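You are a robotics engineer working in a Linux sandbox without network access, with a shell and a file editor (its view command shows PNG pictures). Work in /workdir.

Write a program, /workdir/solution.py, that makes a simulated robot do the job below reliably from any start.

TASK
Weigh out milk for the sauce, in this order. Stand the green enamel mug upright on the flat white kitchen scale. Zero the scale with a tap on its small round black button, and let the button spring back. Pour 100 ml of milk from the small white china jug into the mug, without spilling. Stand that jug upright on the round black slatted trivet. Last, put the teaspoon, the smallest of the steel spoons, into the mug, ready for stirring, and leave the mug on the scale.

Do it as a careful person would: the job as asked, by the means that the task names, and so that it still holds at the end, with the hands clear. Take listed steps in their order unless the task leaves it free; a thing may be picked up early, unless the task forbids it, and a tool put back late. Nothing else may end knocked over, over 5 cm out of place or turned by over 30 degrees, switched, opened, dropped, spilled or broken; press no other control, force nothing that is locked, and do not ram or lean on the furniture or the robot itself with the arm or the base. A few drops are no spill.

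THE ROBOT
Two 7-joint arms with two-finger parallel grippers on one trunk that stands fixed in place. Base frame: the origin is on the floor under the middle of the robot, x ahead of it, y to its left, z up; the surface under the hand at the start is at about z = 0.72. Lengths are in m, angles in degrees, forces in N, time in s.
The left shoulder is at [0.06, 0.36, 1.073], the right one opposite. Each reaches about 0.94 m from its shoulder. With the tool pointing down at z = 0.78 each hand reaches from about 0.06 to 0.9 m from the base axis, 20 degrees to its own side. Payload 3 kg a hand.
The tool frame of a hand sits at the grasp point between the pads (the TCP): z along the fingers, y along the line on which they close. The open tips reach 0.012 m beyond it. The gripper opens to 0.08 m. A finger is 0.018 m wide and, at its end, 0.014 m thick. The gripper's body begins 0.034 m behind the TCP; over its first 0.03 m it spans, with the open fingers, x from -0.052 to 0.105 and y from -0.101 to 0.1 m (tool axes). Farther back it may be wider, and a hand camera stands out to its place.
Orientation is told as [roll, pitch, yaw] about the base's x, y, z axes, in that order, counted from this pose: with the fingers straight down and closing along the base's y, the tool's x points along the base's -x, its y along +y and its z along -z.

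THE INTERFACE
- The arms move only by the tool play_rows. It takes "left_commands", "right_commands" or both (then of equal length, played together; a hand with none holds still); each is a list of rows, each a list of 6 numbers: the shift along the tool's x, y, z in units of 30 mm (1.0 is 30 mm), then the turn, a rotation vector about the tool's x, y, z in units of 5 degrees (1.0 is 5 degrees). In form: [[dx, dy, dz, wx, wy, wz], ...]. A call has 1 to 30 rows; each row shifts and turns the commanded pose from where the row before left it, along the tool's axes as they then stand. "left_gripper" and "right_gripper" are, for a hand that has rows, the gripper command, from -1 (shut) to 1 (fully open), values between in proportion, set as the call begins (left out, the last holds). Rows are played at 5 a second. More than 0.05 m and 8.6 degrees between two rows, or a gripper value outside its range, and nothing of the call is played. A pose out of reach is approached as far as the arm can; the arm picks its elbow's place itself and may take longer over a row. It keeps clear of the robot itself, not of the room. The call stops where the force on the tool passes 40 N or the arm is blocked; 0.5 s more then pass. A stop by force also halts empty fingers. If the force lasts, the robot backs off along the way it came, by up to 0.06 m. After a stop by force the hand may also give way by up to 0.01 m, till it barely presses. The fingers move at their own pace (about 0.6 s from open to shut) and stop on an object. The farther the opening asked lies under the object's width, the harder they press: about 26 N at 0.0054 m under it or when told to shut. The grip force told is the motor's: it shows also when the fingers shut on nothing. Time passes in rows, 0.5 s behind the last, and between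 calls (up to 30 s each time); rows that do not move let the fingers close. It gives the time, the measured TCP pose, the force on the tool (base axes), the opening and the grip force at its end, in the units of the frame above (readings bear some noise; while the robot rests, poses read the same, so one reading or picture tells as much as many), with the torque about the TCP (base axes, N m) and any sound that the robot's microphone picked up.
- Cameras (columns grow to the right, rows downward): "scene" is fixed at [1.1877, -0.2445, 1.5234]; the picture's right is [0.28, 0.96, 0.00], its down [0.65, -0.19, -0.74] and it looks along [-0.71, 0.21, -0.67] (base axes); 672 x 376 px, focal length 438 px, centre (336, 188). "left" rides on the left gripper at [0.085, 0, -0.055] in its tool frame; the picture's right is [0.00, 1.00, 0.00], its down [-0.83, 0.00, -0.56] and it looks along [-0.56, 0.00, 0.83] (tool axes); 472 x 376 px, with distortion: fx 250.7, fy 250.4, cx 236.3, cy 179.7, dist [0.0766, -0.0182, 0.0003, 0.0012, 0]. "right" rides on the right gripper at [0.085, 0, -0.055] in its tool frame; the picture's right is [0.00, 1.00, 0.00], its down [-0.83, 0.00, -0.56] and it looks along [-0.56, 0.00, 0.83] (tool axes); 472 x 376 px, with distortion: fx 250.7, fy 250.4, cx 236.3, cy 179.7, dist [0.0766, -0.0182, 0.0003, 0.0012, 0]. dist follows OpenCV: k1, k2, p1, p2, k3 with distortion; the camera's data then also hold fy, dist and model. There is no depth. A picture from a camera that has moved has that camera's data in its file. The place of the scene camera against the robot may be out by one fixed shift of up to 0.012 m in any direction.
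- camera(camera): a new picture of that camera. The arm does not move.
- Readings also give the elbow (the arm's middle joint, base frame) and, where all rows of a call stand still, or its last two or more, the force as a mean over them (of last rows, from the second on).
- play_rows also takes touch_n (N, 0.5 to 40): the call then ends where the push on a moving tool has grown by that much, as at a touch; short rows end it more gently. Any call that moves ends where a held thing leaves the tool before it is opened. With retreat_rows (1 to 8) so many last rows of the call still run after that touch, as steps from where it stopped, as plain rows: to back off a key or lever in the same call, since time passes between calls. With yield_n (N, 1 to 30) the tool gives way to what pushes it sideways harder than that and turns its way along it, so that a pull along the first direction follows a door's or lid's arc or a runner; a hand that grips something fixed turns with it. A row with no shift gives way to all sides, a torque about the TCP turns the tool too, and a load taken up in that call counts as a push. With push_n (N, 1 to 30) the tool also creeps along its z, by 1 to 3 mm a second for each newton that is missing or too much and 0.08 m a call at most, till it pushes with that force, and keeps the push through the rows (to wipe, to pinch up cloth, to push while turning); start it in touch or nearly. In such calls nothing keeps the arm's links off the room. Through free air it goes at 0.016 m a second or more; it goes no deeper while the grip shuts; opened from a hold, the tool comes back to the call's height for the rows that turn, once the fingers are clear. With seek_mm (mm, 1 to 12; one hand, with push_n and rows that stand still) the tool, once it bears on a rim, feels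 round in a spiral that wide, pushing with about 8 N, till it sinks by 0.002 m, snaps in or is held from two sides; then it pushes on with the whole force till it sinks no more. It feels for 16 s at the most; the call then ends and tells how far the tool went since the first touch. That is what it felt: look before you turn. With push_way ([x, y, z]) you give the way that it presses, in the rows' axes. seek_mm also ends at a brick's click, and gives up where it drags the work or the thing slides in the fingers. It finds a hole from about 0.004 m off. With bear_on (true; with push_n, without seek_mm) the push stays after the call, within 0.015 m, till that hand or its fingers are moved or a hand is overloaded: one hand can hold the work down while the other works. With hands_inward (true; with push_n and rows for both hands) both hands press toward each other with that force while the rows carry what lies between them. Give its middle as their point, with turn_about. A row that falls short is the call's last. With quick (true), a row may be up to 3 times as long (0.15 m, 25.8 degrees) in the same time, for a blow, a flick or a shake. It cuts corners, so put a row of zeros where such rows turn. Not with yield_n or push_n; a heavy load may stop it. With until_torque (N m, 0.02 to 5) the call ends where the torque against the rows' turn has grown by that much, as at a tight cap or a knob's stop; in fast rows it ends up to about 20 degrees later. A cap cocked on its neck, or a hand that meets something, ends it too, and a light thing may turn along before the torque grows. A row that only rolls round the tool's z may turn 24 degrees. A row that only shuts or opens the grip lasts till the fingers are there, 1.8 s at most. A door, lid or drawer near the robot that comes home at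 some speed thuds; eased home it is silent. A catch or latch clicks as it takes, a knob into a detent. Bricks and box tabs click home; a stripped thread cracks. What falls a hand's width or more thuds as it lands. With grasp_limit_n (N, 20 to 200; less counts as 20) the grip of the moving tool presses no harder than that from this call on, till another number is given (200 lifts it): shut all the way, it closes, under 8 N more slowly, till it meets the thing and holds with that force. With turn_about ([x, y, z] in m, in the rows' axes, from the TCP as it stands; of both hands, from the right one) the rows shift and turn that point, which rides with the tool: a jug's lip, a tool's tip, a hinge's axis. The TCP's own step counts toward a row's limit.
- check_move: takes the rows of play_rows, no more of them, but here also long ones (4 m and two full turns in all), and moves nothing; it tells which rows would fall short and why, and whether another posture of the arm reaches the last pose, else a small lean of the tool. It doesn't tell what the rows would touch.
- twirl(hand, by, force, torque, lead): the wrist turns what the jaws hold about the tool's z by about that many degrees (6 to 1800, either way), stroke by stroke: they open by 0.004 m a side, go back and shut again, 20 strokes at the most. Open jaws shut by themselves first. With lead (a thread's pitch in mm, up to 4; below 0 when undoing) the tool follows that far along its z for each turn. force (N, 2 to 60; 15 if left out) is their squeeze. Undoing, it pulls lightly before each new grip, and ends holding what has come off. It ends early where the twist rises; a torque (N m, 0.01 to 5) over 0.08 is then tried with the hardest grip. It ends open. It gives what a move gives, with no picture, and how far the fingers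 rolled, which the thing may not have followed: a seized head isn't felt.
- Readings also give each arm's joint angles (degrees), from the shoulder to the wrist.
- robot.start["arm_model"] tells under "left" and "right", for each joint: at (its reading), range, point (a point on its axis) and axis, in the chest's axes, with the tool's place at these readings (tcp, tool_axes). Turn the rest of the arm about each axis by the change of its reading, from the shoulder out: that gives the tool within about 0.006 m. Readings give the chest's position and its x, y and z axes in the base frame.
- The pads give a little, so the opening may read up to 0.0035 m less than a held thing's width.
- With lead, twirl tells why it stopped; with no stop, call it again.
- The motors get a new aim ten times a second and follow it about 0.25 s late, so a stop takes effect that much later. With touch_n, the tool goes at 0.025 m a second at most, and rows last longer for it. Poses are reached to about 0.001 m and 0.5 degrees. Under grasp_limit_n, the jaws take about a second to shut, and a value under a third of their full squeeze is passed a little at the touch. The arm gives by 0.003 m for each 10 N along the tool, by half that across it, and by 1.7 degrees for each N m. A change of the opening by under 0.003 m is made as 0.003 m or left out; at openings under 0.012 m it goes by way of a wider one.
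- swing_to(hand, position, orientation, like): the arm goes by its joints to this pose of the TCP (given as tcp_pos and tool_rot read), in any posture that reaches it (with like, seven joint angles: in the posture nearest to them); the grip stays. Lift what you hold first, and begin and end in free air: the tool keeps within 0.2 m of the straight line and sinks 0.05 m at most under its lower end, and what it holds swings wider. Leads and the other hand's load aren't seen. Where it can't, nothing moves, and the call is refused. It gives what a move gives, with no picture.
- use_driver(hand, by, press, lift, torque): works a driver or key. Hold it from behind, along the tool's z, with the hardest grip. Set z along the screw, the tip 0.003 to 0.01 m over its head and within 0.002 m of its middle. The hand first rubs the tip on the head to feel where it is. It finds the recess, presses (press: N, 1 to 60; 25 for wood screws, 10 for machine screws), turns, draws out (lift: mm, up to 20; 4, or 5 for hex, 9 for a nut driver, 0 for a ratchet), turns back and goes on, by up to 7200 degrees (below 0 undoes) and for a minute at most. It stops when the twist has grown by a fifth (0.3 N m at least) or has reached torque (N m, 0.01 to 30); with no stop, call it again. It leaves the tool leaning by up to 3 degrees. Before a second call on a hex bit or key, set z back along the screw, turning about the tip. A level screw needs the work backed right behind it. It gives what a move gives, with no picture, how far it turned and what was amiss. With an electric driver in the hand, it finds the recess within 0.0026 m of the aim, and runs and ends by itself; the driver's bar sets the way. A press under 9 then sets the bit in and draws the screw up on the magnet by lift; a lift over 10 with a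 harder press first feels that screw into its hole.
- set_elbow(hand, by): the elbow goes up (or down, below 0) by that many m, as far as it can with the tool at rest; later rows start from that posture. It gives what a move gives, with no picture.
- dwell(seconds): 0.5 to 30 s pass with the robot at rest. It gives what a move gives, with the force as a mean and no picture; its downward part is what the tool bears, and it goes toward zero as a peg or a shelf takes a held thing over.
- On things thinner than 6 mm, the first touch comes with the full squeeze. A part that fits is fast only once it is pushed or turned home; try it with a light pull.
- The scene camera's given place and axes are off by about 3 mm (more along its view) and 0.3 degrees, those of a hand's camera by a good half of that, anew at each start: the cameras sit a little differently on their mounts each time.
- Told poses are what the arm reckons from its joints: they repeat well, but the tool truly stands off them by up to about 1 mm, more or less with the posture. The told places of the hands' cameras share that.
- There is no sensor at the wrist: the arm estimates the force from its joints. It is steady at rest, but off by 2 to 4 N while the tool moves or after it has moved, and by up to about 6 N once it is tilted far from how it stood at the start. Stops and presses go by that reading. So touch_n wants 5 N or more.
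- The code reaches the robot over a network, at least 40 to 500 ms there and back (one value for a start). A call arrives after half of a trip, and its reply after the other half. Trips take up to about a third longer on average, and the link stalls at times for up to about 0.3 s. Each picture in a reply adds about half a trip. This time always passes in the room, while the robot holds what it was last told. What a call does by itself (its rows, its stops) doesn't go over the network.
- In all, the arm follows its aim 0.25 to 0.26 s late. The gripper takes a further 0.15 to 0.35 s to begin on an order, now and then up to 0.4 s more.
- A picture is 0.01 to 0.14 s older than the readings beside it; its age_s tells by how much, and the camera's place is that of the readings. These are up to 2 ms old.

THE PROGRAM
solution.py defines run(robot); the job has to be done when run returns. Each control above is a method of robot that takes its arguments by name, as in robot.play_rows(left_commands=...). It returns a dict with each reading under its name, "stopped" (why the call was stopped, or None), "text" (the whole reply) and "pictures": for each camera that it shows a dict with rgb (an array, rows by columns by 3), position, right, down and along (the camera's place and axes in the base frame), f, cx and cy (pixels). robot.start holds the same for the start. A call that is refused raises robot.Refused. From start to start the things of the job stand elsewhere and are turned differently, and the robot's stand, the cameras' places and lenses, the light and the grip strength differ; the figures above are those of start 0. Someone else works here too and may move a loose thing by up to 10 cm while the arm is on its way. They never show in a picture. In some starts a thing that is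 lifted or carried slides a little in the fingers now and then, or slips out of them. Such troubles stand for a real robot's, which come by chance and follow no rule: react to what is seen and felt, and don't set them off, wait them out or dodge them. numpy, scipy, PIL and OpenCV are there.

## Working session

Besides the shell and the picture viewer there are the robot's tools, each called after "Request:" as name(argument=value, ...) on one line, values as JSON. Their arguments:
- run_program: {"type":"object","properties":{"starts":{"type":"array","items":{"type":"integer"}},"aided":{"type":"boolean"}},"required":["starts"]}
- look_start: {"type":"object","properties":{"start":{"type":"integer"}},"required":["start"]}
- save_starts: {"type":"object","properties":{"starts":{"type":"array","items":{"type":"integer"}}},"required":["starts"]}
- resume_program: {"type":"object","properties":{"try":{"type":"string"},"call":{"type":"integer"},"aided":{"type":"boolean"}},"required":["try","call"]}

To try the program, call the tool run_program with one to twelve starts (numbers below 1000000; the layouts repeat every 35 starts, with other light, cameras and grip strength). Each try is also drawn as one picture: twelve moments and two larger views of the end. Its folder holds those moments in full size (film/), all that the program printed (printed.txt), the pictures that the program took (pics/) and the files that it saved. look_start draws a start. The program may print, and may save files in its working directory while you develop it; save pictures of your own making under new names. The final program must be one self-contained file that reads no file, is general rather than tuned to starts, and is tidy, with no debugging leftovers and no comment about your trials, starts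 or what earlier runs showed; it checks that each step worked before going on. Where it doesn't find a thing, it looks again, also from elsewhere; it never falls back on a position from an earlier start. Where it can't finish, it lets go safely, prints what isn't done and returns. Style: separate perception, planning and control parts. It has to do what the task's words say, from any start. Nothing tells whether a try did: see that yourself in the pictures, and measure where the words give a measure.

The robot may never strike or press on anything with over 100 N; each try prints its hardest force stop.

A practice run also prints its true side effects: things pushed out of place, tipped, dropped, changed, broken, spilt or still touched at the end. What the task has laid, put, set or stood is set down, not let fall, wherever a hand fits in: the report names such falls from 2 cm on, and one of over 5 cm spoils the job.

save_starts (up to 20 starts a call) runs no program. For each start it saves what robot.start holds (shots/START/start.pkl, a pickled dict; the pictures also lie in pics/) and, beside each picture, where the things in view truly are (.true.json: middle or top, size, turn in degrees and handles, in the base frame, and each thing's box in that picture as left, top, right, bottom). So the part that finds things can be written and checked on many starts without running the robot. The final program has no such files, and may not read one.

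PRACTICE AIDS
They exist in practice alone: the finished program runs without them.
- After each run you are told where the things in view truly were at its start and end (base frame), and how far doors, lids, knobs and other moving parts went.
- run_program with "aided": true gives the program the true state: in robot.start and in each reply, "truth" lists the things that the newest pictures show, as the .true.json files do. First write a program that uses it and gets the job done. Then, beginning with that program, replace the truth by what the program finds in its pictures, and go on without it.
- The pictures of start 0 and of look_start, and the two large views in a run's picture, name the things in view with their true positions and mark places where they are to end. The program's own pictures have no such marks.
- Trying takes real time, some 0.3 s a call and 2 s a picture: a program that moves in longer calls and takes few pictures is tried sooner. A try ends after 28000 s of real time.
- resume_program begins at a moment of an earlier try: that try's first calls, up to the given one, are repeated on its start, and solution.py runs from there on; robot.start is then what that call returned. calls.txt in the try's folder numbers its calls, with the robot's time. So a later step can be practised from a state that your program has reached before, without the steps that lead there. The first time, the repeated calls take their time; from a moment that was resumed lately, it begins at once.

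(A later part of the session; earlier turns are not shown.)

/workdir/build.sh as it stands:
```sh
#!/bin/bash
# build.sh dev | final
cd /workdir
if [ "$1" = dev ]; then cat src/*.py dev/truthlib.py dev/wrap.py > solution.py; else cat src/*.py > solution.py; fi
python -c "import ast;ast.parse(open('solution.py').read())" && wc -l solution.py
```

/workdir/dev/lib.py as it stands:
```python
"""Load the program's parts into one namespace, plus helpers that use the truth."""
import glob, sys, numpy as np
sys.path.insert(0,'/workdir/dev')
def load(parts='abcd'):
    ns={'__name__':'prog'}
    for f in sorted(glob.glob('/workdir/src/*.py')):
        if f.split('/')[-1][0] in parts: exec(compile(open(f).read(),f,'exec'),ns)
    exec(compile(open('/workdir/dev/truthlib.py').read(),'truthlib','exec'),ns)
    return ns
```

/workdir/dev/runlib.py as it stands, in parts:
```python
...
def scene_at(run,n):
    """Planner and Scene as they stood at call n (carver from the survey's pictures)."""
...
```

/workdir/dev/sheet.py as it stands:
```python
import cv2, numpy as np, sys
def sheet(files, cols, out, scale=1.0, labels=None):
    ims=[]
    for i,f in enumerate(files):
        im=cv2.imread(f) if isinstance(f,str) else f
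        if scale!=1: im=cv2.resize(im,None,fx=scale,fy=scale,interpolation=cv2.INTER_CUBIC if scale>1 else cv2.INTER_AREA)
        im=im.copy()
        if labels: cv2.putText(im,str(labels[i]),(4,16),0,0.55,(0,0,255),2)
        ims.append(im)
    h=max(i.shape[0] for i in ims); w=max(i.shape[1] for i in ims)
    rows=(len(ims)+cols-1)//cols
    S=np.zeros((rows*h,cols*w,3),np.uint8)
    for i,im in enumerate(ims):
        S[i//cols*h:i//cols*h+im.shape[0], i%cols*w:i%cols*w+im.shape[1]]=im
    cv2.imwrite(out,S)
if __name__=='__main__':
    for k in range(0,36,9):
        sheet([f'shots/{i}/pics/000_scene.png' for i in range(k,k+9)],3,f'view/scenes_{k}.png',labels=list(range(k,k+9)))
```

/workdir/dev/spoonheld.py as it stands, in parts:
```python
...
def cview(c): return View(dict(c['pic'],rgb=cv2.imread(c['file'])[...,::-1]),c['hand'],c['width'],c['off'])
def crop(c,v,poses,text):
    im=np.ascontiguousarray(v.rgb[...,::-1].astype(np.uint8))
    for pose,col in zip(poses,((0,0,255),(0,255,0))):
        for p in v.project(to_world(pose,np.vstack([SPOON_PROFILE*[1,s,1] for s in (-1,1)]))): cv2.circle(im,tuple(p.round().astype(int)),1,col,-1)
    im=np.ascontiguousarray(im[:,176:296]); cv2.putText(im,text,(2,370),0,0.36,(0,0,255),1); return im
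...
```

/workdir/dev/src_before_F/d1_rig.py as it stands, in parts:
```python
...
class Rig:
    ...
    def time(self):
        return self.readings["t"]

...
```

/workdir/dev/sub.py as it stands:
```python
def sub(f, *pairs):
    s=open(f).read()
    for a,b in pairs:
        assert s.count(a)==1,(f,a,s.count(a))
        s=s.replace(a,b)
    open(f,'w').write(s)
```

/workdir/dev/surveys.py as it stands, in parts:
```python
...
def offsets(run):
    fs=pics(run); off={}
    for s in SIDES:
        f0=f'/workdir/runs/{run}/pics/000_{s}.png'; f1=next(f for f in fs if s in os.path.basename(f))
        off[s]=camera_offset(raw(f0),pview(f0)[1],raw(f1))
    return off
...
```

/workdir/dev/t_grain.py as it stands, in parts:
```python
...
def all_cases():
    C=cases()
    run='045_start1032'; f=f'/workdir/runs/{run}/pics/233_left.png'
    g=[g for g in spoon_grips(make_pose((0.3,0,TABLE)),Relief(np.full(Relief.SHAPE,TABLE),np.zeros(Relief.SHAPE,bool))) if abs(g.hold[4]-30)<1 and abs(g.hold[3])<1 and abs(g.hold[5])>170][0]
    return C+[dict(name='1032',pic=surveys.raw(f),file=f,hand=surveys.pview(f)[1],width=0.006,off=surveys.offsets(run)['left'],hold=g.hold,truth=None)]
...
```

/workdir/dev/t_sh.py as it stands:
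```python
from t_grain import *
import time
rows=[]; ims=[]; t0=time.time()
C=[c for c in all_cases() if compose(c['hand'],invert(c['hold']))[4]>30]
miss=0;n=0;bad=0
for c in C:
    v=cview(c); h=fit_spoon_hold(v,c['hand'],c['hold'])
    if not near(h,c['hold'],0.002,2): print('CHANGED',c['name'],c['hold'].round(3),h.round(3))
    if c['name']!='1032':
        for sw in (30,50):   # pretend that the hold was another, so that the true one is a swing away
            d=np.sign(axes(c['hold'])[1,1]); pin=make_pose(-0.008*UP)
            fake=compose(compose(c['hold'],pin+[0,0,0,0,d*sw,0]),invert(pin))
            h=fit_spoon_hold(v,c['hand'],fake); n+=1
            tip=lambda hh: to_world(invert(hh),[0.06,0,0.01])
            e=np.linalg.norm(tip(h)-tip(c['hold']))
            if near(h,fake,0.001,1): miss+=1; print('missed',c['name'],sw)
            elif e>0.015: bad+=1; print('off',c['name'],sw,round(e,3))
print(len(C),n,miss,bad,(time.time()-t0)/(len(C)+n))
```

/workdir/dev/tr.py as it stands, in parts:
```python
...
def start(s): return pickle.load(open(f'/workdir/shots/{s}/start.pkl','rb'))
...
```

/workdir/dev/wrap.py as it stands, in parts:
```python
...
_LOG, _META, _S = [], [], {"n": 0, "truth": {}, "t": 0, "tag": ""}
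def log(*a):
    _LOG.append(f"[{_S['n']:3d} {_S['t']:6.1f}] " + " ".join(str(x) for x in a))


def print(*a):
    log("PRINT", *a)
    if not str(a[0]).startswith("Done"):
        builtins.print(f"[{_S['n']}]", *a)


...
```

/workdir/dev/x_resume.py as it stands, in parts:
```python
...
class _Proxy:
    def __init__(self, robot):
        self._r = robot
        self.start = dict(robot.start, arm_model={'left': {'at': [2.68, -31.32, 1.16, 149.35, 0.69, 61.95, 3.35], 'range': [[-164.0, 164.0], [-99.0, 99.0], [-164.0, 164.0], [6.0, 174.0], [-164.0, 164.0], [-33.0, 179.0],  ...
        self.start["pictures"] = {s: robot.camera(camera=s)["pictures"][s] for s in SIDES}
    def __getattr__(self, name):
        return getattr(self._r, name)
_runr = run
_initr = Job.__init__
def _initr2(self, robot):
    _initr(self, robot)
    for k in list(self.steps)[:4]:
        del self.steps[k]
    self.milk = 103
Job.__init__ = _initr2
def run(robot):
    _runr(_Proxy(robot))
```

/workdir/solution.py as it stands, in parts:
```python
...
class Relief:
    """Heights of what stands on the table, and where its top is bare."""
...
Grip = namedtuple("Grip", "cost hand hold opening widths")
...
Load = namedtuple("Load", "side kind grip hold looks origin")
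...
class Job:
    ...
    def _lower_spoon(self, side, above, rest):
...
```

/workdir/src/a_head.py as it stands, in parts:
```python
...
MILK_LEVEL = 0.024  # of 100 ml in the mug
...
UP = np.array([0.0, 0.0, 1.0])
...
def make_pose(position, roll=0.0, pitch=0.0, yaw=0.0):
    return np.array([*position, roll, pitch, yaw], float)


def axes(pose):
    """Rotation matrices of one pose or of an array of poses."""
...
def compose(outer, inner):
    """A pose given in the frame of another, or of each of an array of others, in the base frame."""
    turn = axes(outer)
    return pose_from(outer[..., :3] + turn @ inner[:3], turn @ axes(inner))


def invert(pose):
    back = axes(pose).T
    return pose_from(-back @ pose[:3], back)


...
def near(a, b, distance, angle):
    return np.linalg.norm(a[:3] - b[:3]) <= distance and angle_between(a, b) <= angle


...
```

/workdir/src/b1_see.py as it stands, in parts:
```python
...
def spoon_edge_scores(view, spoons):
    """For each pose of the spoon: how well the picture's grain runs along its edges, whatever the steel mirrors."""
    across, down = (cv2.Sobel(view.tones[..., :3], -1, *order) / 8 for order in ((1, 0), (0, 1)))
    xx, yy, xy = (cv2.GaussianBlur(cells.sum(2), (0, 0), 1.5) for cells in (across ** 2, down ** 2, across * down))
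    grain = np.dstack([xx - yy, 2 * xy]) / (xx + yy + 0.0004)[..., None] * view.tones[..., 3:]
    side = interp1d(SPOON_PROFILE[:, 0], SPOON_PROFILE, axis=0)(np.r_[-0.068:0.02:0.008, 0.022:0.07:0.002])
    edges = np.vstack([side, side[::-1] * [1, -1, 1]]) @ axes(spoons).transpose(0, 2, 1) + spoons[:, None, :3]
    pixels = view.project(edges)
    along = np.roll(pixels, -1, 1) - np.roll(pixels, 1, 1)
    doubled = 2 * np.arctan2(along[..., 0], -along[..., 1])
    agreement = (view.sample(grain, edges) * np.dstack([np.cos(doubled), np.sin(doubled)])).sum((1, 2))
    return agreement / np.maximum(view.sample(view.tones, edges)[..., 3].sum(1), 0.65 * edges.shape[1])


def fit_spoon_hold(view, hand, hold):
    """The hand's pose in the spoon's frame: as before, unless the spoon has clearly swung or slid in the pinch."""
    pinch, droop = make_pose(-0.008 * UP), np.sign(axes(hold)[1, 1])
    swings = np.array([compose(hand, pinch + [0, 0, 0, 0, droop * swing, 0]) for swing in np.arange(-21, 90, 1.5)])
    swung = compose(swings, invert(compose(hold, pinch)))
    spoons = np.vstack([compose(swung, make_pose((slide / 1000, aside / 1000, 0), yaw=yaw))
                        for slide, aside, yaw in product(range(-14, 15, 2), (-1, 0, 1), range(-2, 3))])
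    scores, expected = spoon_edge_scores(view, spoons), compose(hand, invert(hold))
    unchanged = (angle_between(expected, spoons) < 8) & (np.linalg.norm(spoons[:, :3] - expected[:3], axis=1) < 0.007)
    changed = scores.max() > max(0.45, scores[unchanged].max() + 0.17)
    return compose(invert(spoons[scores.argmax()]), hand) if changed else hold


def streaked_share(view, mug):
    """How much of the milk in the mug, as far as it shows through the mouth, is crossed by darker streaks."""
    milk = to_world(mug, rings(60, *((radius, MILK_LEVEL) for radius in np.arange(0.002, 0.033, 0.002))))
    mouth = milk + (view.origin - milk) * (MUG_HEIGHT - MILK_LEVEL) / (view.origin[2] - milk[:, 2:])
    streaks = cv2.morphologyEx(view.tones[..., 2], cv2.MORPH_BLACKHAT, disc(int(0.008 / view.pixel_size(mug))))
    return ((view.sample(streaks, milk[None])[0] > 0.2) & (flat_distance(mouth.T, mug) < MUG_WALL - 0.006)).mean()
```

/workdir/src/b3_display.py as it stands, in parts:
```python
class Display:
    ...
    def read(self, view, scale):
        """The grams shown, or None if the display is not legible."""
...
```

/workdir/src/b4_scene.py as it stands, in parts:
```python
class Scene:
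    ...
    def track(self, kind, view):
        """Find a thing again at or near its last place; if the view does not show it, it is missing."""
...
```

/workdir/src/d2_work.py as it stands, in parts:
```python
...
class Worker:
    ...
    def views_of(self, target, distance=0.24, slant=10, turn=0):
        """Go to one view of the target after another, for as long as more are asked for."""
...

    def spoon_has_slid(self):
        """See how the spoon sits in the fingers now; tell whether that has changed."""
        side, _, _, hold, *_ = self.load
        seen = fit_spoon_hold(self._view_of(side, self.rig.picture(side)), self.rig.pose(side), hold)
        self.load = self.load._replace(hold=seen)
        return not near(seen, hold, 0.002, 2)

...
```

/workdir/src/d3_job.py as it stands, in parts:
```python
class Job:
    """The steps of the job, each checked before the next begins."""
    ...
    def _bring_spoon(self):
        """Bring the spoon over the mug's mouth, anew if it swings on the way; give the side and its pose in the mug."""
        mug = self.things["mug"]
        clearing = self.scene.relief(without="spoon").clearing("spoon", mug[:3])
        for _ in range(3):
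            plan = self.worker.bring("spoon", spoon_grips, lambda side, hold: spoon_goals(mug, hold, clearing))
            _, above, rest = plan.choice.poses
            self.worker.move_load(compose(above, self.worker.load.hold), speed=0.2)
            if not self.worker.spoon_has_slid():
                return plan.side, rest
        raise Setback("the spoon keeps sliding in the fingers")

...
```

```bash
cd /workdir/dev; sed -i 's/0.022:0.07:0.002\])/0.021:0.07:0.002])/' ../src/b1_see.py; OMP_NUM_THREADS=1 python t_sh.py
```

```text
missed 017_70:216 30
off 017_70:216 50 0.043
off 017_70:218 30 0.044
off 017_70:218 50 0.043
off 017_70:219 30 0.044
off 017_70:219 50 0.043
missed 017_71:185 30
missed 017_71:185 50
missed 017_71:187 30
missed 017_71:187 50
missed 017_71:188 30
missed 017_71:188 50
off 017_74:202 30 0.032
off 017_74:202 50 0.035
off 017_74:204 30 0.032
off 017_74:204 50 0.031
off 017_74:206 30 0.031
off 017_74:206 50 0.03
missed 017_74:210 30
off 017_74:210 50 0.026
off 017_79:179 30 0.04
off 017_79:179 50 0.039
off 017_79:181 30 0.044
off 017_79:181 50 0.043
off 017_79:182 30 0.044
off 017_79:182 50 0.043
missed 017_82:250 30
missed 017_82:250 50
missed 017_82:252 30
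missed 017_82:252 50
missed 017_82:253 30
missed 017_82:253 50
off 017_83:251 30 0.04
off 017_83:251 50 0.039
off 017_83:253 30 0.036
off 017_83:253 50 0.035
off 017_83:254 30 0.036
off 017_83:254 50 0.035
missed 017_84:176 30
missed 017_84:176 50
missed 017_84:178 30
missed 017_84:178 50
missed 017_84:179 30
missed 017_84:179 50
off 017_86:201 30 0.02
off 017_86:201 50 0.019
off 017_86:203 30 0.02
off 017_86:203 50 0.022
off 017_86:204 30 0.02
off 017_86:204 50 0.022
off 024_102:213 30 0.02
missed 024_104:205 50
missed 024_104:206 50
missed 026_110:199 30
missed 026_110:199 50
off 026_111:226 30 0.024
off 026_111:226 50 0.023
off 026_122:317 30 0.018
off 026_122:317 50 0.018
off 027_130:243 30 0.02
off 027_130:243 50 0.019
CHANGED 027_141:231 [ -0.024   0.      0.014   0.    -10.      0.   ] [  -0.041    0.       0.006 -180.     -83.     178.   ]
missed 027_141:231 30
missed 027_141:231 50
off 027_142:200 30 0.022
off 027_142:200 50 0.021
missed 027_144:229 50
off 027_146:228 30 0.025
off 027_146:228 50 0.024
off 027_154:206 30 0.024
off 027_154:206 50 0.025
missed 027_156:177 30
missed 027_156:177 50
off 029_162:217 30 0.028
off 029_162:217 50 0.029
off 030_167:219 30 0.03
off 030_167:219 50 0.029
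missed 030_173:198 30
missed 030_175:204 30
off 030_175:204 50 0.072
missed 030_180:207 50
off 030_181:219 30 0.023
off 030_181:219 50 0.022
off 032_1002:247 30 0.021
off 032_1002:247 50 0.018
off 040_1002:210 30 0.03
off 040_1002:210 50 0.032
missed 040_142:208 30
missed 040_142:208 50
CHANGED 1032 [ -0.028   0.      0.016   0.     30.    180.   ] [ -0.042   0.002   0.011   0.     76.5   179.   ]
126 250 34 54 0.22204734543536572
```

```bash
cd /workdir/dev; cat > t_sh2.py <<'E'
from t_grain import *
names=sys.argv[1:]
ims=[]
for c in all_cases():
    if c['name'] in names:
        v=cview(c); nom=compose(c['hand'],invert(c['hold']))
        d=np.sign(axes(c['hold'])[1,1]); pin=make_pose(-0.008*UP)
        fake=compose(compose(c['hold'],pin+[0,0,0,0,d*40,0]),invert(pin))
        h=fit_spoon_hold(v,c['hand'],fake if c['name'] not in('027_141:231','1032') else c['hold']); p=compose(c['hand'],invert(h))
        t=c['truth']
        print(c['name'],c['hold'].round(3),'nom',nom.round(3),'fit',p.round(3),spoon_edge_scores(v,np.array([nom,p])).round(2),t and (np.round(t.get('centre'),3),t.get('tilt')))
        ims.append(cv2.resize(crop(c,v,[nom,p],c['name']),None,fx=2,fy=2))
sheet(ims,8,'/workdir/view/b.png')
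E
OMP_NUM_THREADS=1 python t_sh2.py 017_70:218 017_71:187 024_104:205 026_110:199 026_111:226 027_141:231 027_146:228 027_156:177 029_162:217 030_167:219 030_175:204 030_180:207 040_1002:210 040_142:208 1032
```

```text
017_70:218 [ -0.048   0.      0.015   0.     20.    180.   ] nom [   0.818    0.12     0.886   -0.433   55.9   -140.183] fit [   0.827    0.128    0.868    2.981   75.881 -136.689] [0.48 0.63] (array([0.813, 0.116, 0.889]), 56)
017_71:187 [ -0.046   0.      0.014   0.    -10.      0.   ] nom [   0.651    0.122    0.892    0.784   61.599 -119.281] fit [   0.639    0.101    0.912    0.401   21.601 -119.823] [0.27 0.01] (array([0.648, 0.116, 0.895]), 62)
024_104:205 [ -0.028   0.      0.016   0.     30.    180.   ] nom [ 0.681  0.169  0.897 -0.635 68.199 79.596] fit [ 0.682  0.168  0.895  2.272 71.686 82.656] [0.5  0.62] (array([0.683, 0.176, 0.898]), 68)
026_110:199 [ -0.03    0.      0.016   0.     40.    180.   ] nom [   0.653    0.163    0.896    0.232   67.5   -139.832] fit [   0.64     0.152    0.903    0.1     27.5   -140.   ] [0.24 0.22] (array([0.648, 0.161, 0.9  ]), 69)
026_111:226 [ -0.026   0.      0.015   0.     20.    180.   ] nom [ 0.625  0.172  0.897 -0.357 68.    59.917] fit [ 0.622  0.167  0.892 13.037 81.787 73.435] [0.16 0.57] (array([0.627, 0.178, 0.899]), 71)
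027_141:231 [ -0.024   0.      0.014   0.    -10.      0.   ] nom [  0.64    0.116   0.903   0.478  74.1   -99.41 ] fit [  0.646   0.148   0.922 179.177  18.883  77.971] [0.13 0.48] (array([0.638, 0.11 , 0.907]), 76)
027_146:228 [ -0.028   0.      0.016   0.     30.    180.   ] nom [  0.621   0.217   0.899   0.417  67.7   -59.736] fit [  0.617   0.223   0.896  12.3    84.575 -47.783] [0.26 0.59] (array([0.624, 0.213, 0.903]), 71)
027_156:177 [ -0.04    0.      0.016   0.     40.    180.   ] nom [ 0.689  0.061  0.894 -0.199 62.2   99.562] fit [ 0.686  0.082  0.907 -0.1   22.2   99.7  ] [0.61 0.39] (array([0.689, 0.068, 0.898]), 63)
029_162:217 [ -0.028   0.      0.016   0.     30.    180.   ] nom [ 0.616  0.081  0.899  0.418 67.8   40.365] fit [ 0.611  0.075  0.894 30.217 85.717 70.254] [0.24 0.59] (array([0.622, 0.086, 0.901]), 71)
030_167:219 [ -0.028   0.      0.016   0.     30.    180.   ] nom [  0.838   0.133   0.898   0.21   68.    140.233] fit [  0.844   0.127   0.895 -28.727  86.008 111.248] [0.22 0.51] (array([0.838, 0.135, 0.899]), 78)
030_175:204 [ -0.03    0.      0.016   0.     40.    180.   ] nom [   0.812    0.105    0.898    0.7     67.699 -159.492] fit [   0.782    0.095    0.9      1.146   23.175 -157.85 ] [0.25 0.56] (array([0.806, 0.102, 0.9  ]), 71)
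030_180:207 [ -0.03    0.      0.016   0.     40.    180.   ] nom [   0.656    0.16     0.9     -0.475   68.199 -140.646] fit [   0.643    0.149    0.906   -0.2     28.2   -140.3  ] [0.36 0.17] (array([0.653, 0.156, 0.903]), 68)
040_1002:210 [ -0.028   0.      0.016   0.     30.    180.   ] nom [ 0.615  0.08   0.897  0.    68.1   40.2  ] fit [ 0.609  0.074  0.893 46.453 87.242 86.686] [0.21 0.56] (array([0.619, 0.084, 0.899]), 71)
040_142:208 [ -0.028   0.      0.019   8.     30.    180.   ] nom [ 0.729  0.116  0.897 -0.209 67.8   79.568] fit [ 0.73   0.134  0.902  1.817 28.078 85.808] [-0.11  0.19] (array([0.731, 0.125, 0.899]), 94)
1032 [ -0.028   0.      0.016   0.     30.    180.   ] nom [ 0.617  0.08   0.898  0.213 67.917 40.485] fit [   0.6      0.064    0.896  177.605   65.56  -142.307] [-0.08  0.67] None
```

View /workdir/view/b.png

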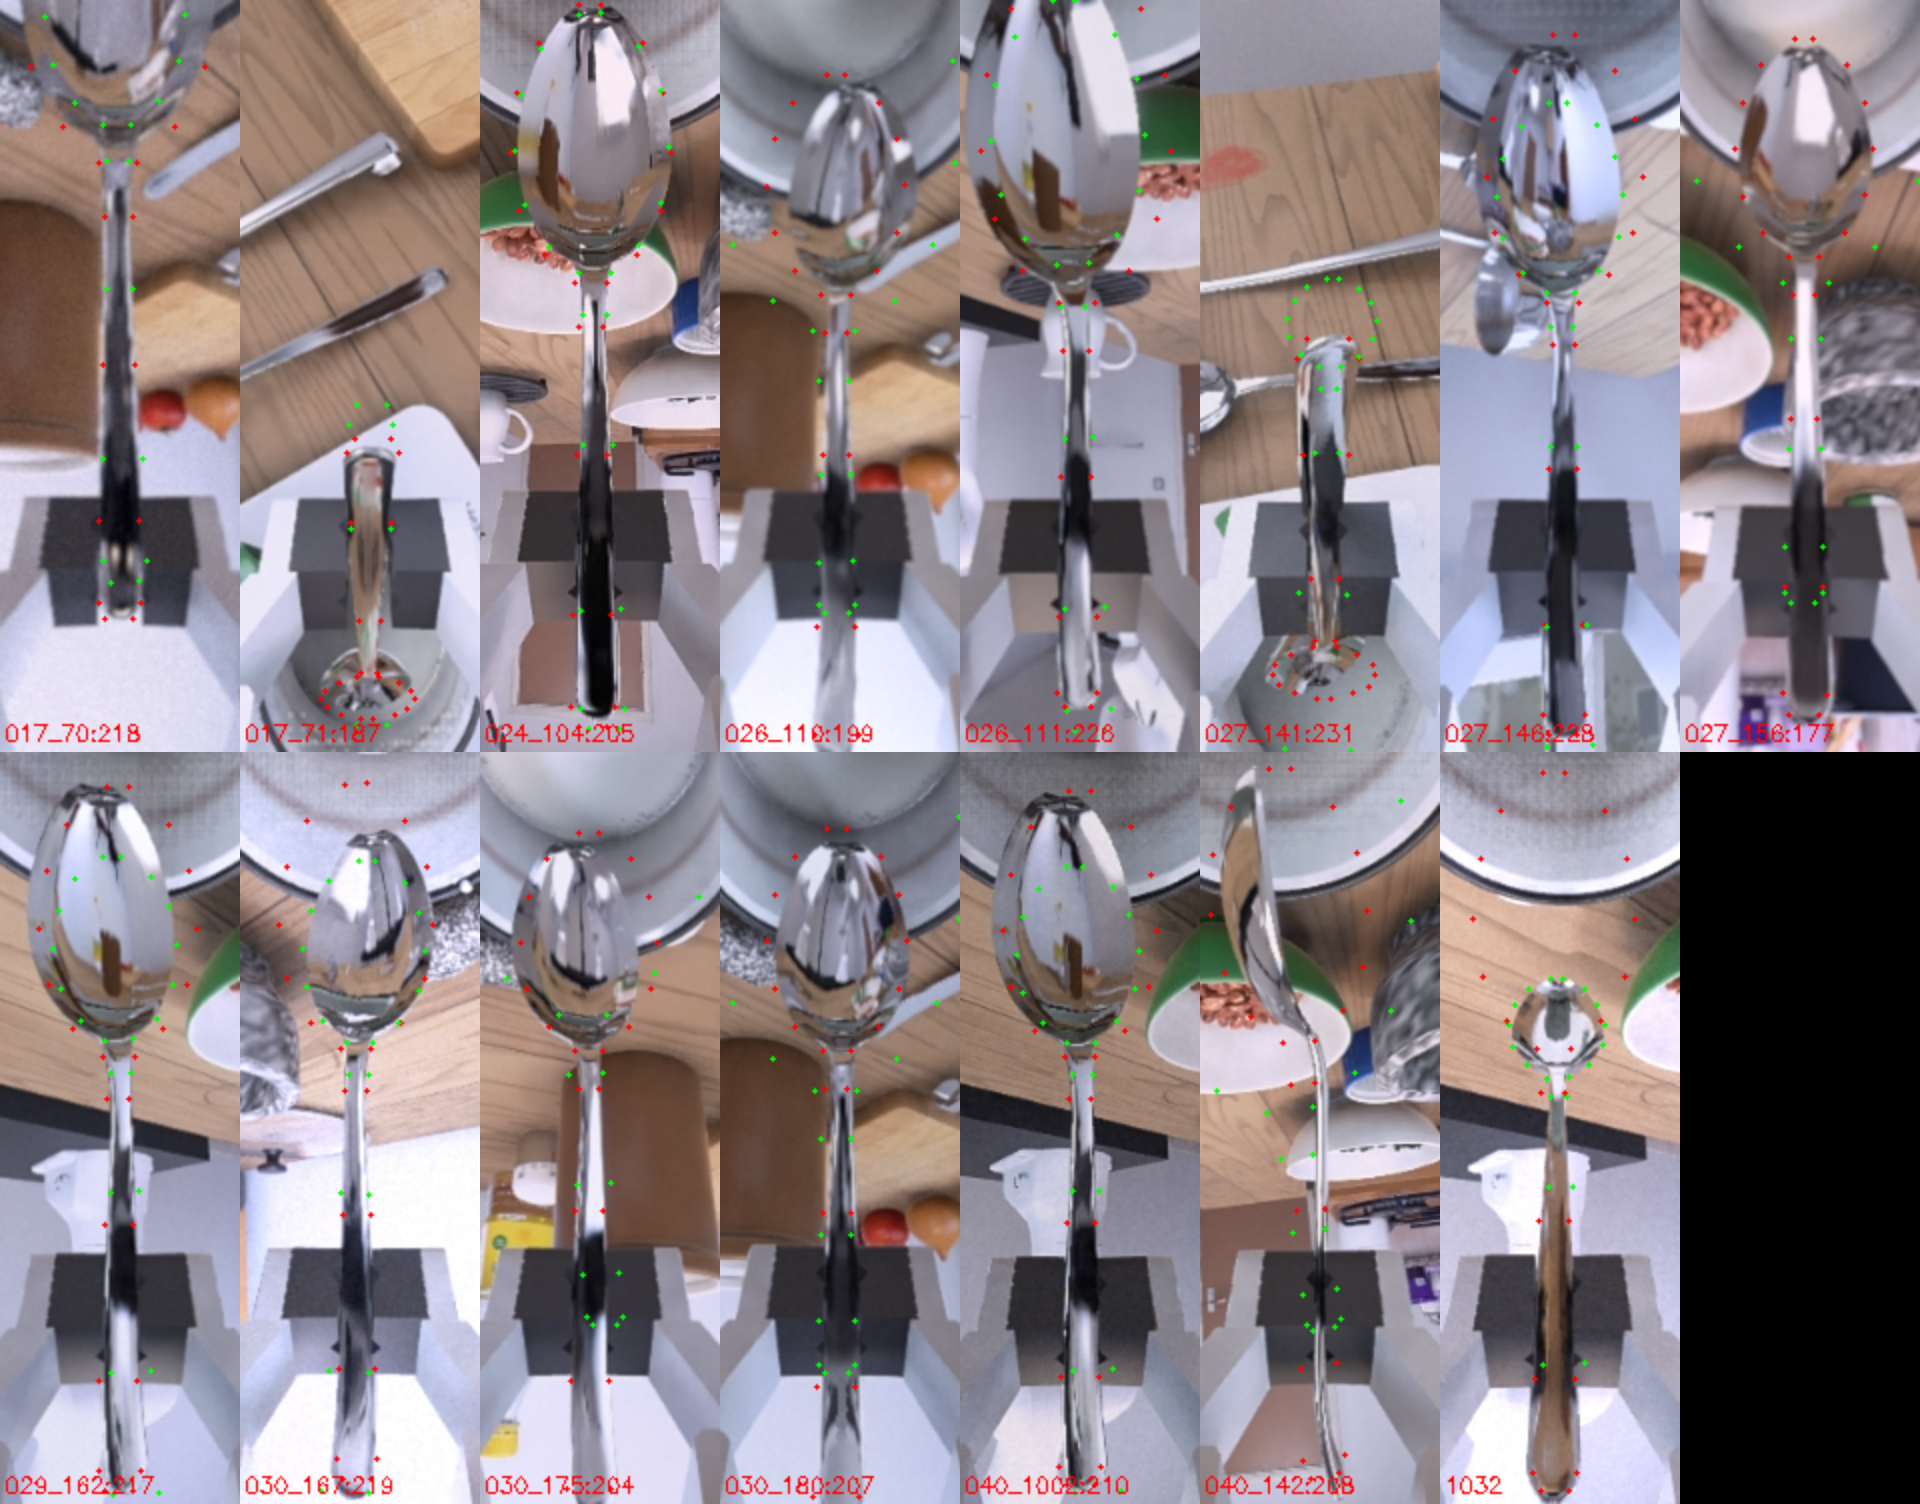

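```bash
cd /workdir/dev; cat > t_sh3.py <<'E'
from t_grain import *
def table(view,hand,hold):
    pinch, droop = make_pose(-0.008 * UP), np.sign(axes(hold)[1, 1])
    SW=np.arange(-20, 91, 2.0)
    swings = np.array([compose(hand, pinch + [0, 0, 0, 0, droop * swing, 0]) for swing in SW])
    swung = compose(swings, invert(compose(hold, pinch)))
    W=list(product(range(-12, 13, 3), (-1, 0, 1), (-3,-1.5,0,1.5,3),(-12,0,12)))
    spoons = np.vstack([compose(swung, make_pose((slide / 1000, aside / 1000, 0), roll=roll, yaw=yaw)) for slide, aside, yaw, roll in W])
    return SW,spoon_edge_scores(view, spoons).reshape(len(W),len(SW)).max(0)
R=[]
for c in all_cases():
    if compose(c['hand'],invert(c['hold']))[4]<=30: continue
    SW,s=table(cview(c),c['hand'],c['hold'])
    R.append((c['name'],c['hold'][[0,3,4]].round(3),s[SW<26].max(),SW[SW<26][s[SW<26].argmax()],s[SW>=26].max(),SW[SW>=26][s[SW>=26].argmax()]))
for r in sorted(R,key=lambda r:-r[4])[:14]: print(r[0],r[1],np.round(r[2:],2))
print()
for r in sorted(R,key=lambda r:r[2]-r[4])[:14]: print(r[0],r[1],np.round(r[2:],2))
print(np.percentile([r[2] for r in R],[0,5,25,50,75]).round(2))
E
OMP_NUM_THREADS=1 python t_sh3.py
```

```text
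1032 [-0.028  0.    30.   ] [ 0.35 22.    0.65 48.  ]
026_111:226 [-0.026  0.    20.   ] [ 0.63  4.    0.59 74.  ]
026_105:246 [-0.028  0.    30.   ] [ 0.64  4.    0.57 32.  ]
017_86:204 [-0.048  0.    20.   ] [ 0.69 14.    0.55 26.  ]
017_86:203 [-0.048  0.    20.   ] [ 0.69 14.    0.55 26.  ]
024_99:251 [-0.026  0.    20.   ] [ 0.73  8.    0.53 28.  ]
017_86:201 [-0.048  0.    20.   ] [ 0.67 20.    0.53 26.  ]
024_99:253 [-0.026  0.    20.   ] [ 0.7   8.    0.52 28.  ]
024_99:254 [-0.026  0.    20.   ] [ 0.7   8.    0.52 28.  ]
027_146:228 [-0.028  0.    30.   ] [ 0.61 12.    0.51 26.  ]
040_99:223 [-0.026  0.    20.   ] [ 0.76  4.    0.51 26.  ]
024_92:188 [-0.026  0.    20.   ] [ 0.64  4.    0.5  26.  ]
024_92:189 [-0.026  0.    20.   ] [ 0.65  4.    0.5  26.  ]
024_96:199 [-0.026  0.    20.   ] [ 0.65  2.    0.5  26.  ]

1032 [-0.028  0.    30.   ] [ 0.35 22.    0.65 48.  ]
027_141:231 [ -0.024   0.    -10.   ] [ 0.28  2.    0.49 88.  ]
017_71:188 [ -0.046   0.    -10.   ] [ 0.39  2.    0.36 48.  ]
017_84:176 [ -0.046   0.    -10.   ] [ 0.39 -2.    0.36 58.  ]
040_142:208 [-0.028  8.    30.   ] [ 0.47 24.    0.44 26.  ]
017_71:185 [ -0.046   0.    -10.   ] [ 0.39  0.    0.35 48.  ]
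026_111:226 [-0.026  0.    20.   ] [ 0.63  4.    0.59 74.  ]
017_84:179 [ -0.046   0.    -10.   ] [ 0.4  -2.    0.35 58.  ]
017_71:187 [ -0.046   0.    -10.   ] [ 0.4   0.    0.35 48.  ]
030_175:204 [-0.03  0.   40.  ] [ 0.48 22.    0.44 26.  ]
017_84:178 [ -0.046   0.    -10.   ] [ 0.41 -2.    0.35 58.  ]
030_167:219 [-0.028  0.    30.   ] [ 0.54 16.    0.47 26.  ]
017_81:177 [-0.044  0.    -0.   ] [ 0.53  2.    0.46 26.  ]
026_105:246 [-0.028  0.    30.   ] [ 0.64  4.    0.57 32.  ]
[0.28 0.39 0.58 0.61 0.66]
```

```bash
cd /workdir/dev; cat > /tmp/p3.py <<'E'
s=open('/workdir/src/b1_see.py').read()
a=s.index("def fit_spoon_hold("); b=s.index("def streaked_share(")
s=s[:a]+'''def fit_spoon_hold(view, hand, hold):
    """The hand's pose in the spoon's frame: as before, unless the spoon has clearly swung far about the pinch."""
    pinch, swings = make_pose(-0.008 * UP), np.arange(-20, 91, 2) * np.sign(axes(hold)[1, 1])
    swung = compose(np.array([compose(hand, pinch + [0, 0, 0, 0, swing, 0]) for swing in swings]),
                    invert(compose(hold, pinch)))
    plays = product(np.linspace(-0.012, 0.012, 9), (-0.001, 0, 0.001), [0], (-12, 0, 12), [0], np.linspace(-3, 3, 5))
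    spoons = np.vstack([compose(swung, np.array(play)) for play in plays])
    scores = spoon_edge_scores(view, spoons)
    unswung = scores.reshape(-1, len(swings))[:, np.abs(swings) < 20].max()
    return compose(invert(spoons[scores.argmax()]), hand) if scores.max() > max(0.55, unswung + 0.1) else hold


'''+s[b:]
open('/workdir/src/b1_see.py','w').write(s)
from sub import sub
sub('/workdir/src/d2_work.py',("def spoon_has_slid(","def spoon_has_swung("))
sub('/workdir/src/d3_job.py',("spoon_has_slid(","spoon_has_swung("),("keeps sliding in","keeps swinging in"))
E
PYTHONPATH=. python /tmp/p3.py; cat > t_sh.py <<'E'
from t_grain import *
t0=time.time()
C=[c for c in all_cases() if compose(c['hand'],invert(c['hold']))[4]>30]
for c in C:
    v=cview(c); h=fit_spoon_hold(v,c['hand'],c['hold'])
    if not near(h,c['hold'],0.002,2): print('CHANGED',c['name'],c['hold'].round(3),h.round(3))
print(len(C),(time.time()-t0)/len(C))
E
OMP_NUM_THREADS=1 python t_sh.py; tail -c 300 ../src/b1_see.py | cat -A | tail -5
cat >> wrap.py <<'E'

_sph0 = fit_spoon_hold
def fit_spoon_hold(view, hand, hold):
    h = _sph0(view, hand, hold)
    log("  SPOONHOLD", hold.round(3), "->", h.round(3))
    return h

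_str0 = streaked_share
def streaked_share(view, mug):
    s = _str0(view, mug)
    log("  STREAK", round(float(s), 3))
    builtins.print("streak", round(float(s), 3))
    return s
E
cat > x_top.py <<'E'


# ---- also look into the mug before the spoon is in it
_bs0 = Job._bring_spoon
def _bs(self):
    if not _S.get("looked"):
        _S["looked"] = True
        for view in self.worker.views_of(self.things["mug"][:3] + MILK_LEVEL * UP, turn=180):
            self.scene.track("mug", view); streaked_share(view, self.things["mug"])
            break
    return _bs0(self)
Job._bring_spoon = _bs
E
cd ..; ./build.sh dev
```

```text
CHANGED 1032 [ -0.028   0.      0.016   0.     30.    180.   ] [ -0.044   0.002   0.011  -0.     78.    178.5  ]
126 0.3117102176424057
n - milk) * (MUG_HEIGHT - MILK_LEVEL) / (view.origin[2] - milk[:, 2:])$
    streaks = cv2.morphologyEx(view.tones[..., 2], cv2.MORPH_BLACKHAT, disc(int(0.008 / view.pixel_size(mug))))$
    return ((view.sample(streaks, milk[None])[0] > 0.2) & (flat_distance(mouth.T, mug) < MUG_WALL - 0.006)).mean()$
$
$
2231 solution.py
```

Request:
run_program(starts=[1032,1028])

```text
start 1032: the program ran to its end; ended at 405 s after 217 calls; force stops 0; side effects: none; picture: runs/046_start1032/film.png
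truly, at the start (base frame, m): enamel mug middle [0.378, 0.078, 0.76], turned -83.0 degrees; kitchen scale pan top [0.643, 0.095, 0.738], turned -90.0 degrees; kitchen scale tare button middle [0.539, 0.04, 0.739], slid to -0.0 (shut 0.0, open 0.002); milk jug middle [0.347, -0.165, 0.77], turned 80.0 degrees; trivet top [0.408, -0.505, 0.738], turned -70.0 degrees; teaspoon middle [0.375, 0.417, 0.727], turned -7.0 degrees; ladle middle [0.66, 0.35, 0.764], turned 180.0 degrees; groundnut bowl middle [0.575, -0.1, 0.754], turned 180.0 degrees; serving spoon middle [0.66, 0.25, 0.731], turned 180.0 degrees; mortar middle [0.725, -0.125, 0.765], turned 180.0 degrees; salt dish middle [0.685, -0.27, 0.743], turned 180.0 degrees; kitchen scale middle [0.625, 0.095, 0.729], turned -90.0 degrees; bowl of boiled managu middle [0.655, -0.45, 0.76], turned 180.0 degrees; pestle middle [0.775, 0.08, 0.739], turned -85.0 degrees; utensil crock middle [0.9, 0.22, 0.8], turned 180.0 degrees
truly, at the end (base frame, m): enamel mug middle [0.631, 0.108, 0.778], turned 117.0 degrees; kitchen scale pan top [0.643, 0.095, 0.738], turned -90.0 degrees; kitchen scale tare button middle [0.539, 0.04, 0.739], slid to -0.0 (shut 0.0, open 0.002); milk jug middle [0.422, -0.501, 0.788], turned 0.0 degrees; trivet top [0.408, -0.505, 0.738], turned -70.0 degrees; teaspoon middle [0.624, 0.084, 0.795], turned 40.0 degrees; trivet middle [0.408, -0.505, 0.729], turned -70.0 degrees
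truly, parts that move: kitchen scale tare button slides from 0 (shut) to 2 (open) mm: -0 at the start, -0 to -0 on the way, -0 at the end; dial turns from 0 (shut) to 355 (open) degrees: 0 at the start, 0 to 0 on the way, 0 at the end; front left ring knob turns from 0 (shut) to 160 (open) degrees: 0 at the start, 0 to 0 on the way, 0 at the end
streak 0.164
left: [] milk 102 t 405.4 calls 217 cpu 101

start 1028: the program ran to its end; ended at 362 s after 203 calls; force stops 0; side effects: none; picture: runs/046_start1028/film.png
truly, at the start (base frame, m): enamel mug middle [0.424, 0.352, 0.76], turned -174.0 degrees; kitchen scale pan top [0.643, 0.145, 0.738], turned -90.0 degrees; kitchen scale tare button middle [0.539, 0.09, 0.739], slid to -0.0 (shut 0.0, open 0.002); milk jug middle [0.56, -0.231, 0.77], turned 179.0 degrees; trivet top [0.375, -0.261, 0.738], turned 168.0 degrees; teaspoon middle [0.396, 0.122, 0.727], turned 130.0 degrees; ladle middle [0.66, 0.4, 0.764], turned 180.0 degrees; serving spoon middle [0.66, 0.3, 0.731], turned 180.0 degrees; mortar middle [0.725, -0.075, 0.765], turned 180.0 degrees; groundnut bowl middle [0.575, -0.05, 0.754], turned 180.0 degrees; salt dish middle [0.685, -0.22, 0.743], turned 180.0 degrees; kitchen scale middle [0.625, 0.145, 0.729], turned -90.0 degrees; bowl of boiled managu middle [0.655, -0.4, 0.76], turned 180.0 degrees
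truly, at the end (base frame, m): enamel mug middle [0.629, 0.157, 0.778], turned 123.0 degrees; kitchen scale pan top [0.643, 0.145, 0.738], turned -90.0 degrees; kitchen scale tare button middle [0.539, 0.09, 0.739], slid to -0.0 (shut 0.0, open 0.002); milk jug middle [0.384, -0.243, 0.788], turned 59.0 degrees; teaspoon middle [0.628, 0.132, 0.795], turned 58.0 degrees; trivet middle [0.375, -0.261, 0.729], turned 168.0 degrees; ladle middle [0.66, 0.4, 0.764], turned 180.0 degrees
truly, parts that move: kitchen scale tare button slides from 0 (shut) to 2 (open) mm: -0 at the start, -0 to -0 on the way, -0 at the end; dial turns from 0 (shut) to 355 (open) degrees: 0 at the start, 0 to 0 on the way, 0 at the end
streak 0.12
left: [] milk 102 t 362.2 calls 203 cpu 82
```

```bash
cd /workdir; grep -nE "SPOONHOLD|STREAK|PRINT" runs/046_start1032/log.txt runs/046_start1028/log.txt | cut -c1-220; cd dev; python runlib.py 4 $(for r in 046_start1032 046_start1028; do a=$(grep SPOONHOLD ../runs/$r/log.txt | tail -1 | tr -d '[' | awk '{print $1}'); b=$(grep STREAK ../runs/$r/log.txt | tail -1 | tr -d '[' | awk '{print $1}'); echo $r:$a,$b; done)
```

```text
runs/046_start1032/log.txt:64:[ 40   95.5] PRINT Done: stand the mug on the scale
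runs/046_start1032/log.txt:93:[ 57  133.9] PRINT Done: zero the scale
runs/046_start1032/log.txt:265:[150  242.7] PRINT Done: pour 100 ml of milk
runs/046_start1032/log.txt:282:[161  264.9] PRINT Done: stand the jug on the trivet
runs/046_start1032/log.txt:331:[198  364.5]   SPOONHOLD [ -0.028   0.      0.016  -0.     30.    180.   ] -> [ -0.028   0.      0.016  -0.     30.    180.   ]
runs/046_start1032/log.txt:351:[210  390.1]   STREAK 0.164
runs/046_start1032/log.txt:352:[210  390.1] PRINT Done: put the teaspoon into the mug
runs/046_start1032/log.txt:361:[215  401.1] PRINT Done: see that all is in place
runs/046_start1028/log.txt:67:[ 42   97.6] PRINT Done: stand the mug on the scale
runs/046_start1028/log.txt:96:[ 59  137.7] PRINT Done: zero the scale
runs/046_start1028/log.txt:270:[153  250.7] PRINT Done: pour 100 ml of milk
runs/046_start1028/log.txt:287:[164  273.0] PRINT Done: stand the jug on the trivet
runs/046_start1028/log.txt:315:[184  315.8]   SPOONHOLD [ -0.026   0.      0.015  -0.     20.    180.   ] -> [ -0.026   0.      0.015  -0.     20.    180.   ]
runs/046_start1028/log.txt:335:[196  346.9]   STREAK 0.12
runs/046_start1028/log.txt:336:[196  346.9] PRINT Done: put the teaspoon into the mug
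runs/046_start1028/log.txt:345:[201  357.8] PRINT Done: see that all is in place
```

View /workdir/view/a.png

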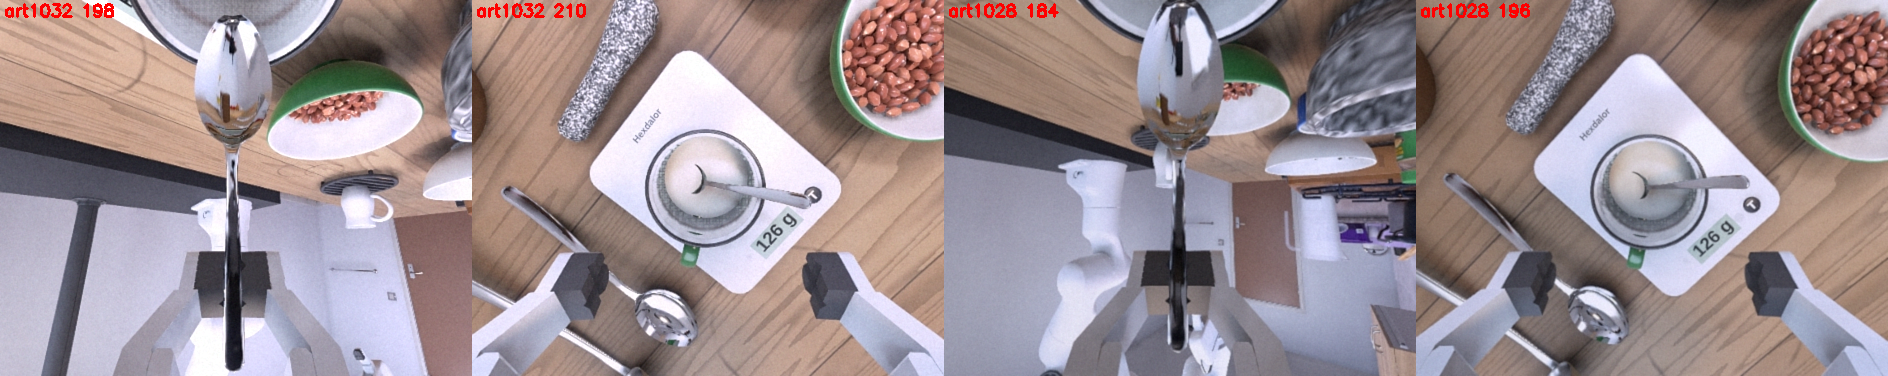

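```bash
cd /workdir/dev; cat > mk_resume.py <<'E'
import surveys, base64, zlib
from runlib import *
P,sc,M=scene_at('046_start1032',198)
r=sc.carver.relief()
L=M[198]['load']
blob=base64.b64encode(zlib.compress(pickle.dumps((r.heights.astype(np.float32),r.clear,{k:v.tolist() for k,v in sc.things.items()},{k:v.tolist() for k,v in surveys.offsets('045_start1032').items()},L)))).decode()
s=open('x_resume.py').read()
s=s[:s.index('        self.start["pictures"]')]+'''    def __getattr__(self, name):
        return getattr(self._r, name)
import base64, zlib
_H,_C,_T,_O,_L=pickle.loads(zlib.decompress(base64.b64decode(%r)))
class _Carver:
    def relief(self): return Relief(_H.astype(float),_C)
    def add(self,*a): pass
_initr = Job.__init__
def _initr2(self, robot):
    _initr(self, robot)
    for k in list(self.steps)[:4]:
        del self.steps[k]
    self.milk = 102
    self.things.update({k:np.array(v) for k,v in _T.items()}); self.scene.missing=[]; self.scene.carver=_Carver()
    self.worker.camera_offsets={k:np.array(v) for k,v in _O.items()}
    self.worker.load=Load(_L[0],_L[1],Grip(*_L[2]),*_L[3:])
    def first():
        log("swung",self.worker.spoon_has_swung())
        self._lower_spoon(*self._bring_spoon()); self.spoon_given=True
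    self.worker.calibrate=first
Job.__init__ = _initr2
_runr = run
def run(robot):
    _runr(_Proxy(robot))
'''%blob
open('/tmp/x_res2.py','w').write(s); print(len(s),sc.things)
E
OMP_NUM_THREADS=1 python mk_resume.py; cd ..; ./build.sh dev; cat /tmp/x_res2.py >> solution.py; python -c "import ast;ast.parse(open('solution.py').read())"
```

```text
11141 {'scale': array([ 0.6293,  0.0956,  0.72  ,  0.    , -0.    ,  0.074 ]), 'trivet': array([ 0.4073, -0.5036,  0.72  ,  0.    , -0.    ,  0.    ]), 'mug': array([  0.6365,   0.0954,   0.738 ,   0.    ,   0.    , 111.    ]), 'jug': array([   0.4045,   -0.5024,    0.738 ,    0.    ,   -0.    , -179.839 ]), 'spoon': array([ 0.6155,  0.0785,  0.8984,  0.    , 67.8   , 39.9   ])}
2231 solution.py
```

Request:
resume_program(try="045_start1032", call=200)

```text
start 1032: the program ran to its end; ended at 441 s after 34 calls; force stops 0; side effects: none; picture: runs/047_start1032/film.png
truly, at the start (base frame, m): enamel mug middle [0.378, 0.078, 0.76], turned -83.0 degrees; kitchen scale pan top [0.643, 0.095, 0.738], turned -90.0 degrees; kitchen scale tare button middle [0.539, 0.04, 0.739], slid to -0.0 (shut 0.0, open 0.002); milk jug middle [0.347, -0.165, 0.77], turned 80.0 degrees; trivet top [0.408, -0.505, 0.738], turned -70.0 degrees; teaspoon middle [0.375, 0.417, 0.727], turned -7.0 degrees; ladle middle [0.66, 0.35, 0.764], turned 180.0 degrees; groundnut bowl middle [0.575, -0.1, 0.754], turned 180.0 degrees; serving spoon middle [0.66, 0.25, 0.731], turned 180.0 degrees; mortar middle [0.725, -0.125, 0.765], turned 180.0 degrees; salt dish middle [0.685, -0.27, 0.743], turned 180.0 degrees; kitchen scale middle [0.625, 0.095, 0.729], turned -90.0 degrees; bowl of boiled managu middle [0.655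, -0.45, 0.76], turned 180.0 degrees; pestle middle [0.775, 0.08, 0.739], turned -85.0 degrees; utensil crock middle [0.9, 0.22, 0.8], turned 180.0 degrees
truly, at the end (base frame, m): enamel mug middle [0.629, 0.105, 0.778], turned 117.0 degrees; kitchen scale pan top [0.643, 0.095, 0.738], turned -90.0 degrees; kitchen scale tare button middle [0.539, 0.04, 0.739], slid to -0.0 (shut 0.0, open 0.002); milk jug middle [0.419, -0.495, 0.788], turned 30.0 degrees; trivet top [0.408, -0.505, 0.738], turned -70.0 degrees; teaspoon middle [0.646, 0.1, 0.794], turned -140.0 degrees; trivet middle [0.408, -0.505, 0.729], turned -70.0 degrees
truly, parts that move: kitchen scale tare button slides from 0 (shut) to 2 (open) mm: -0 at the start, -0 to -0 on the way, -0 at the end; dial turns from 0 (shut) to 355 (open) degrees: 0 at the start, 0 to 0 on the way, 0 at the end; front left ring knob turns from 0 (shut) to 160 (open) degrees: 0 at the start, 0 to 0 on the way, 0 at the end
streak 0.132
[31] Trying again: the jug is not where it was.
left: [] milk 102 t 441.1 calls 34 cpu 7
```

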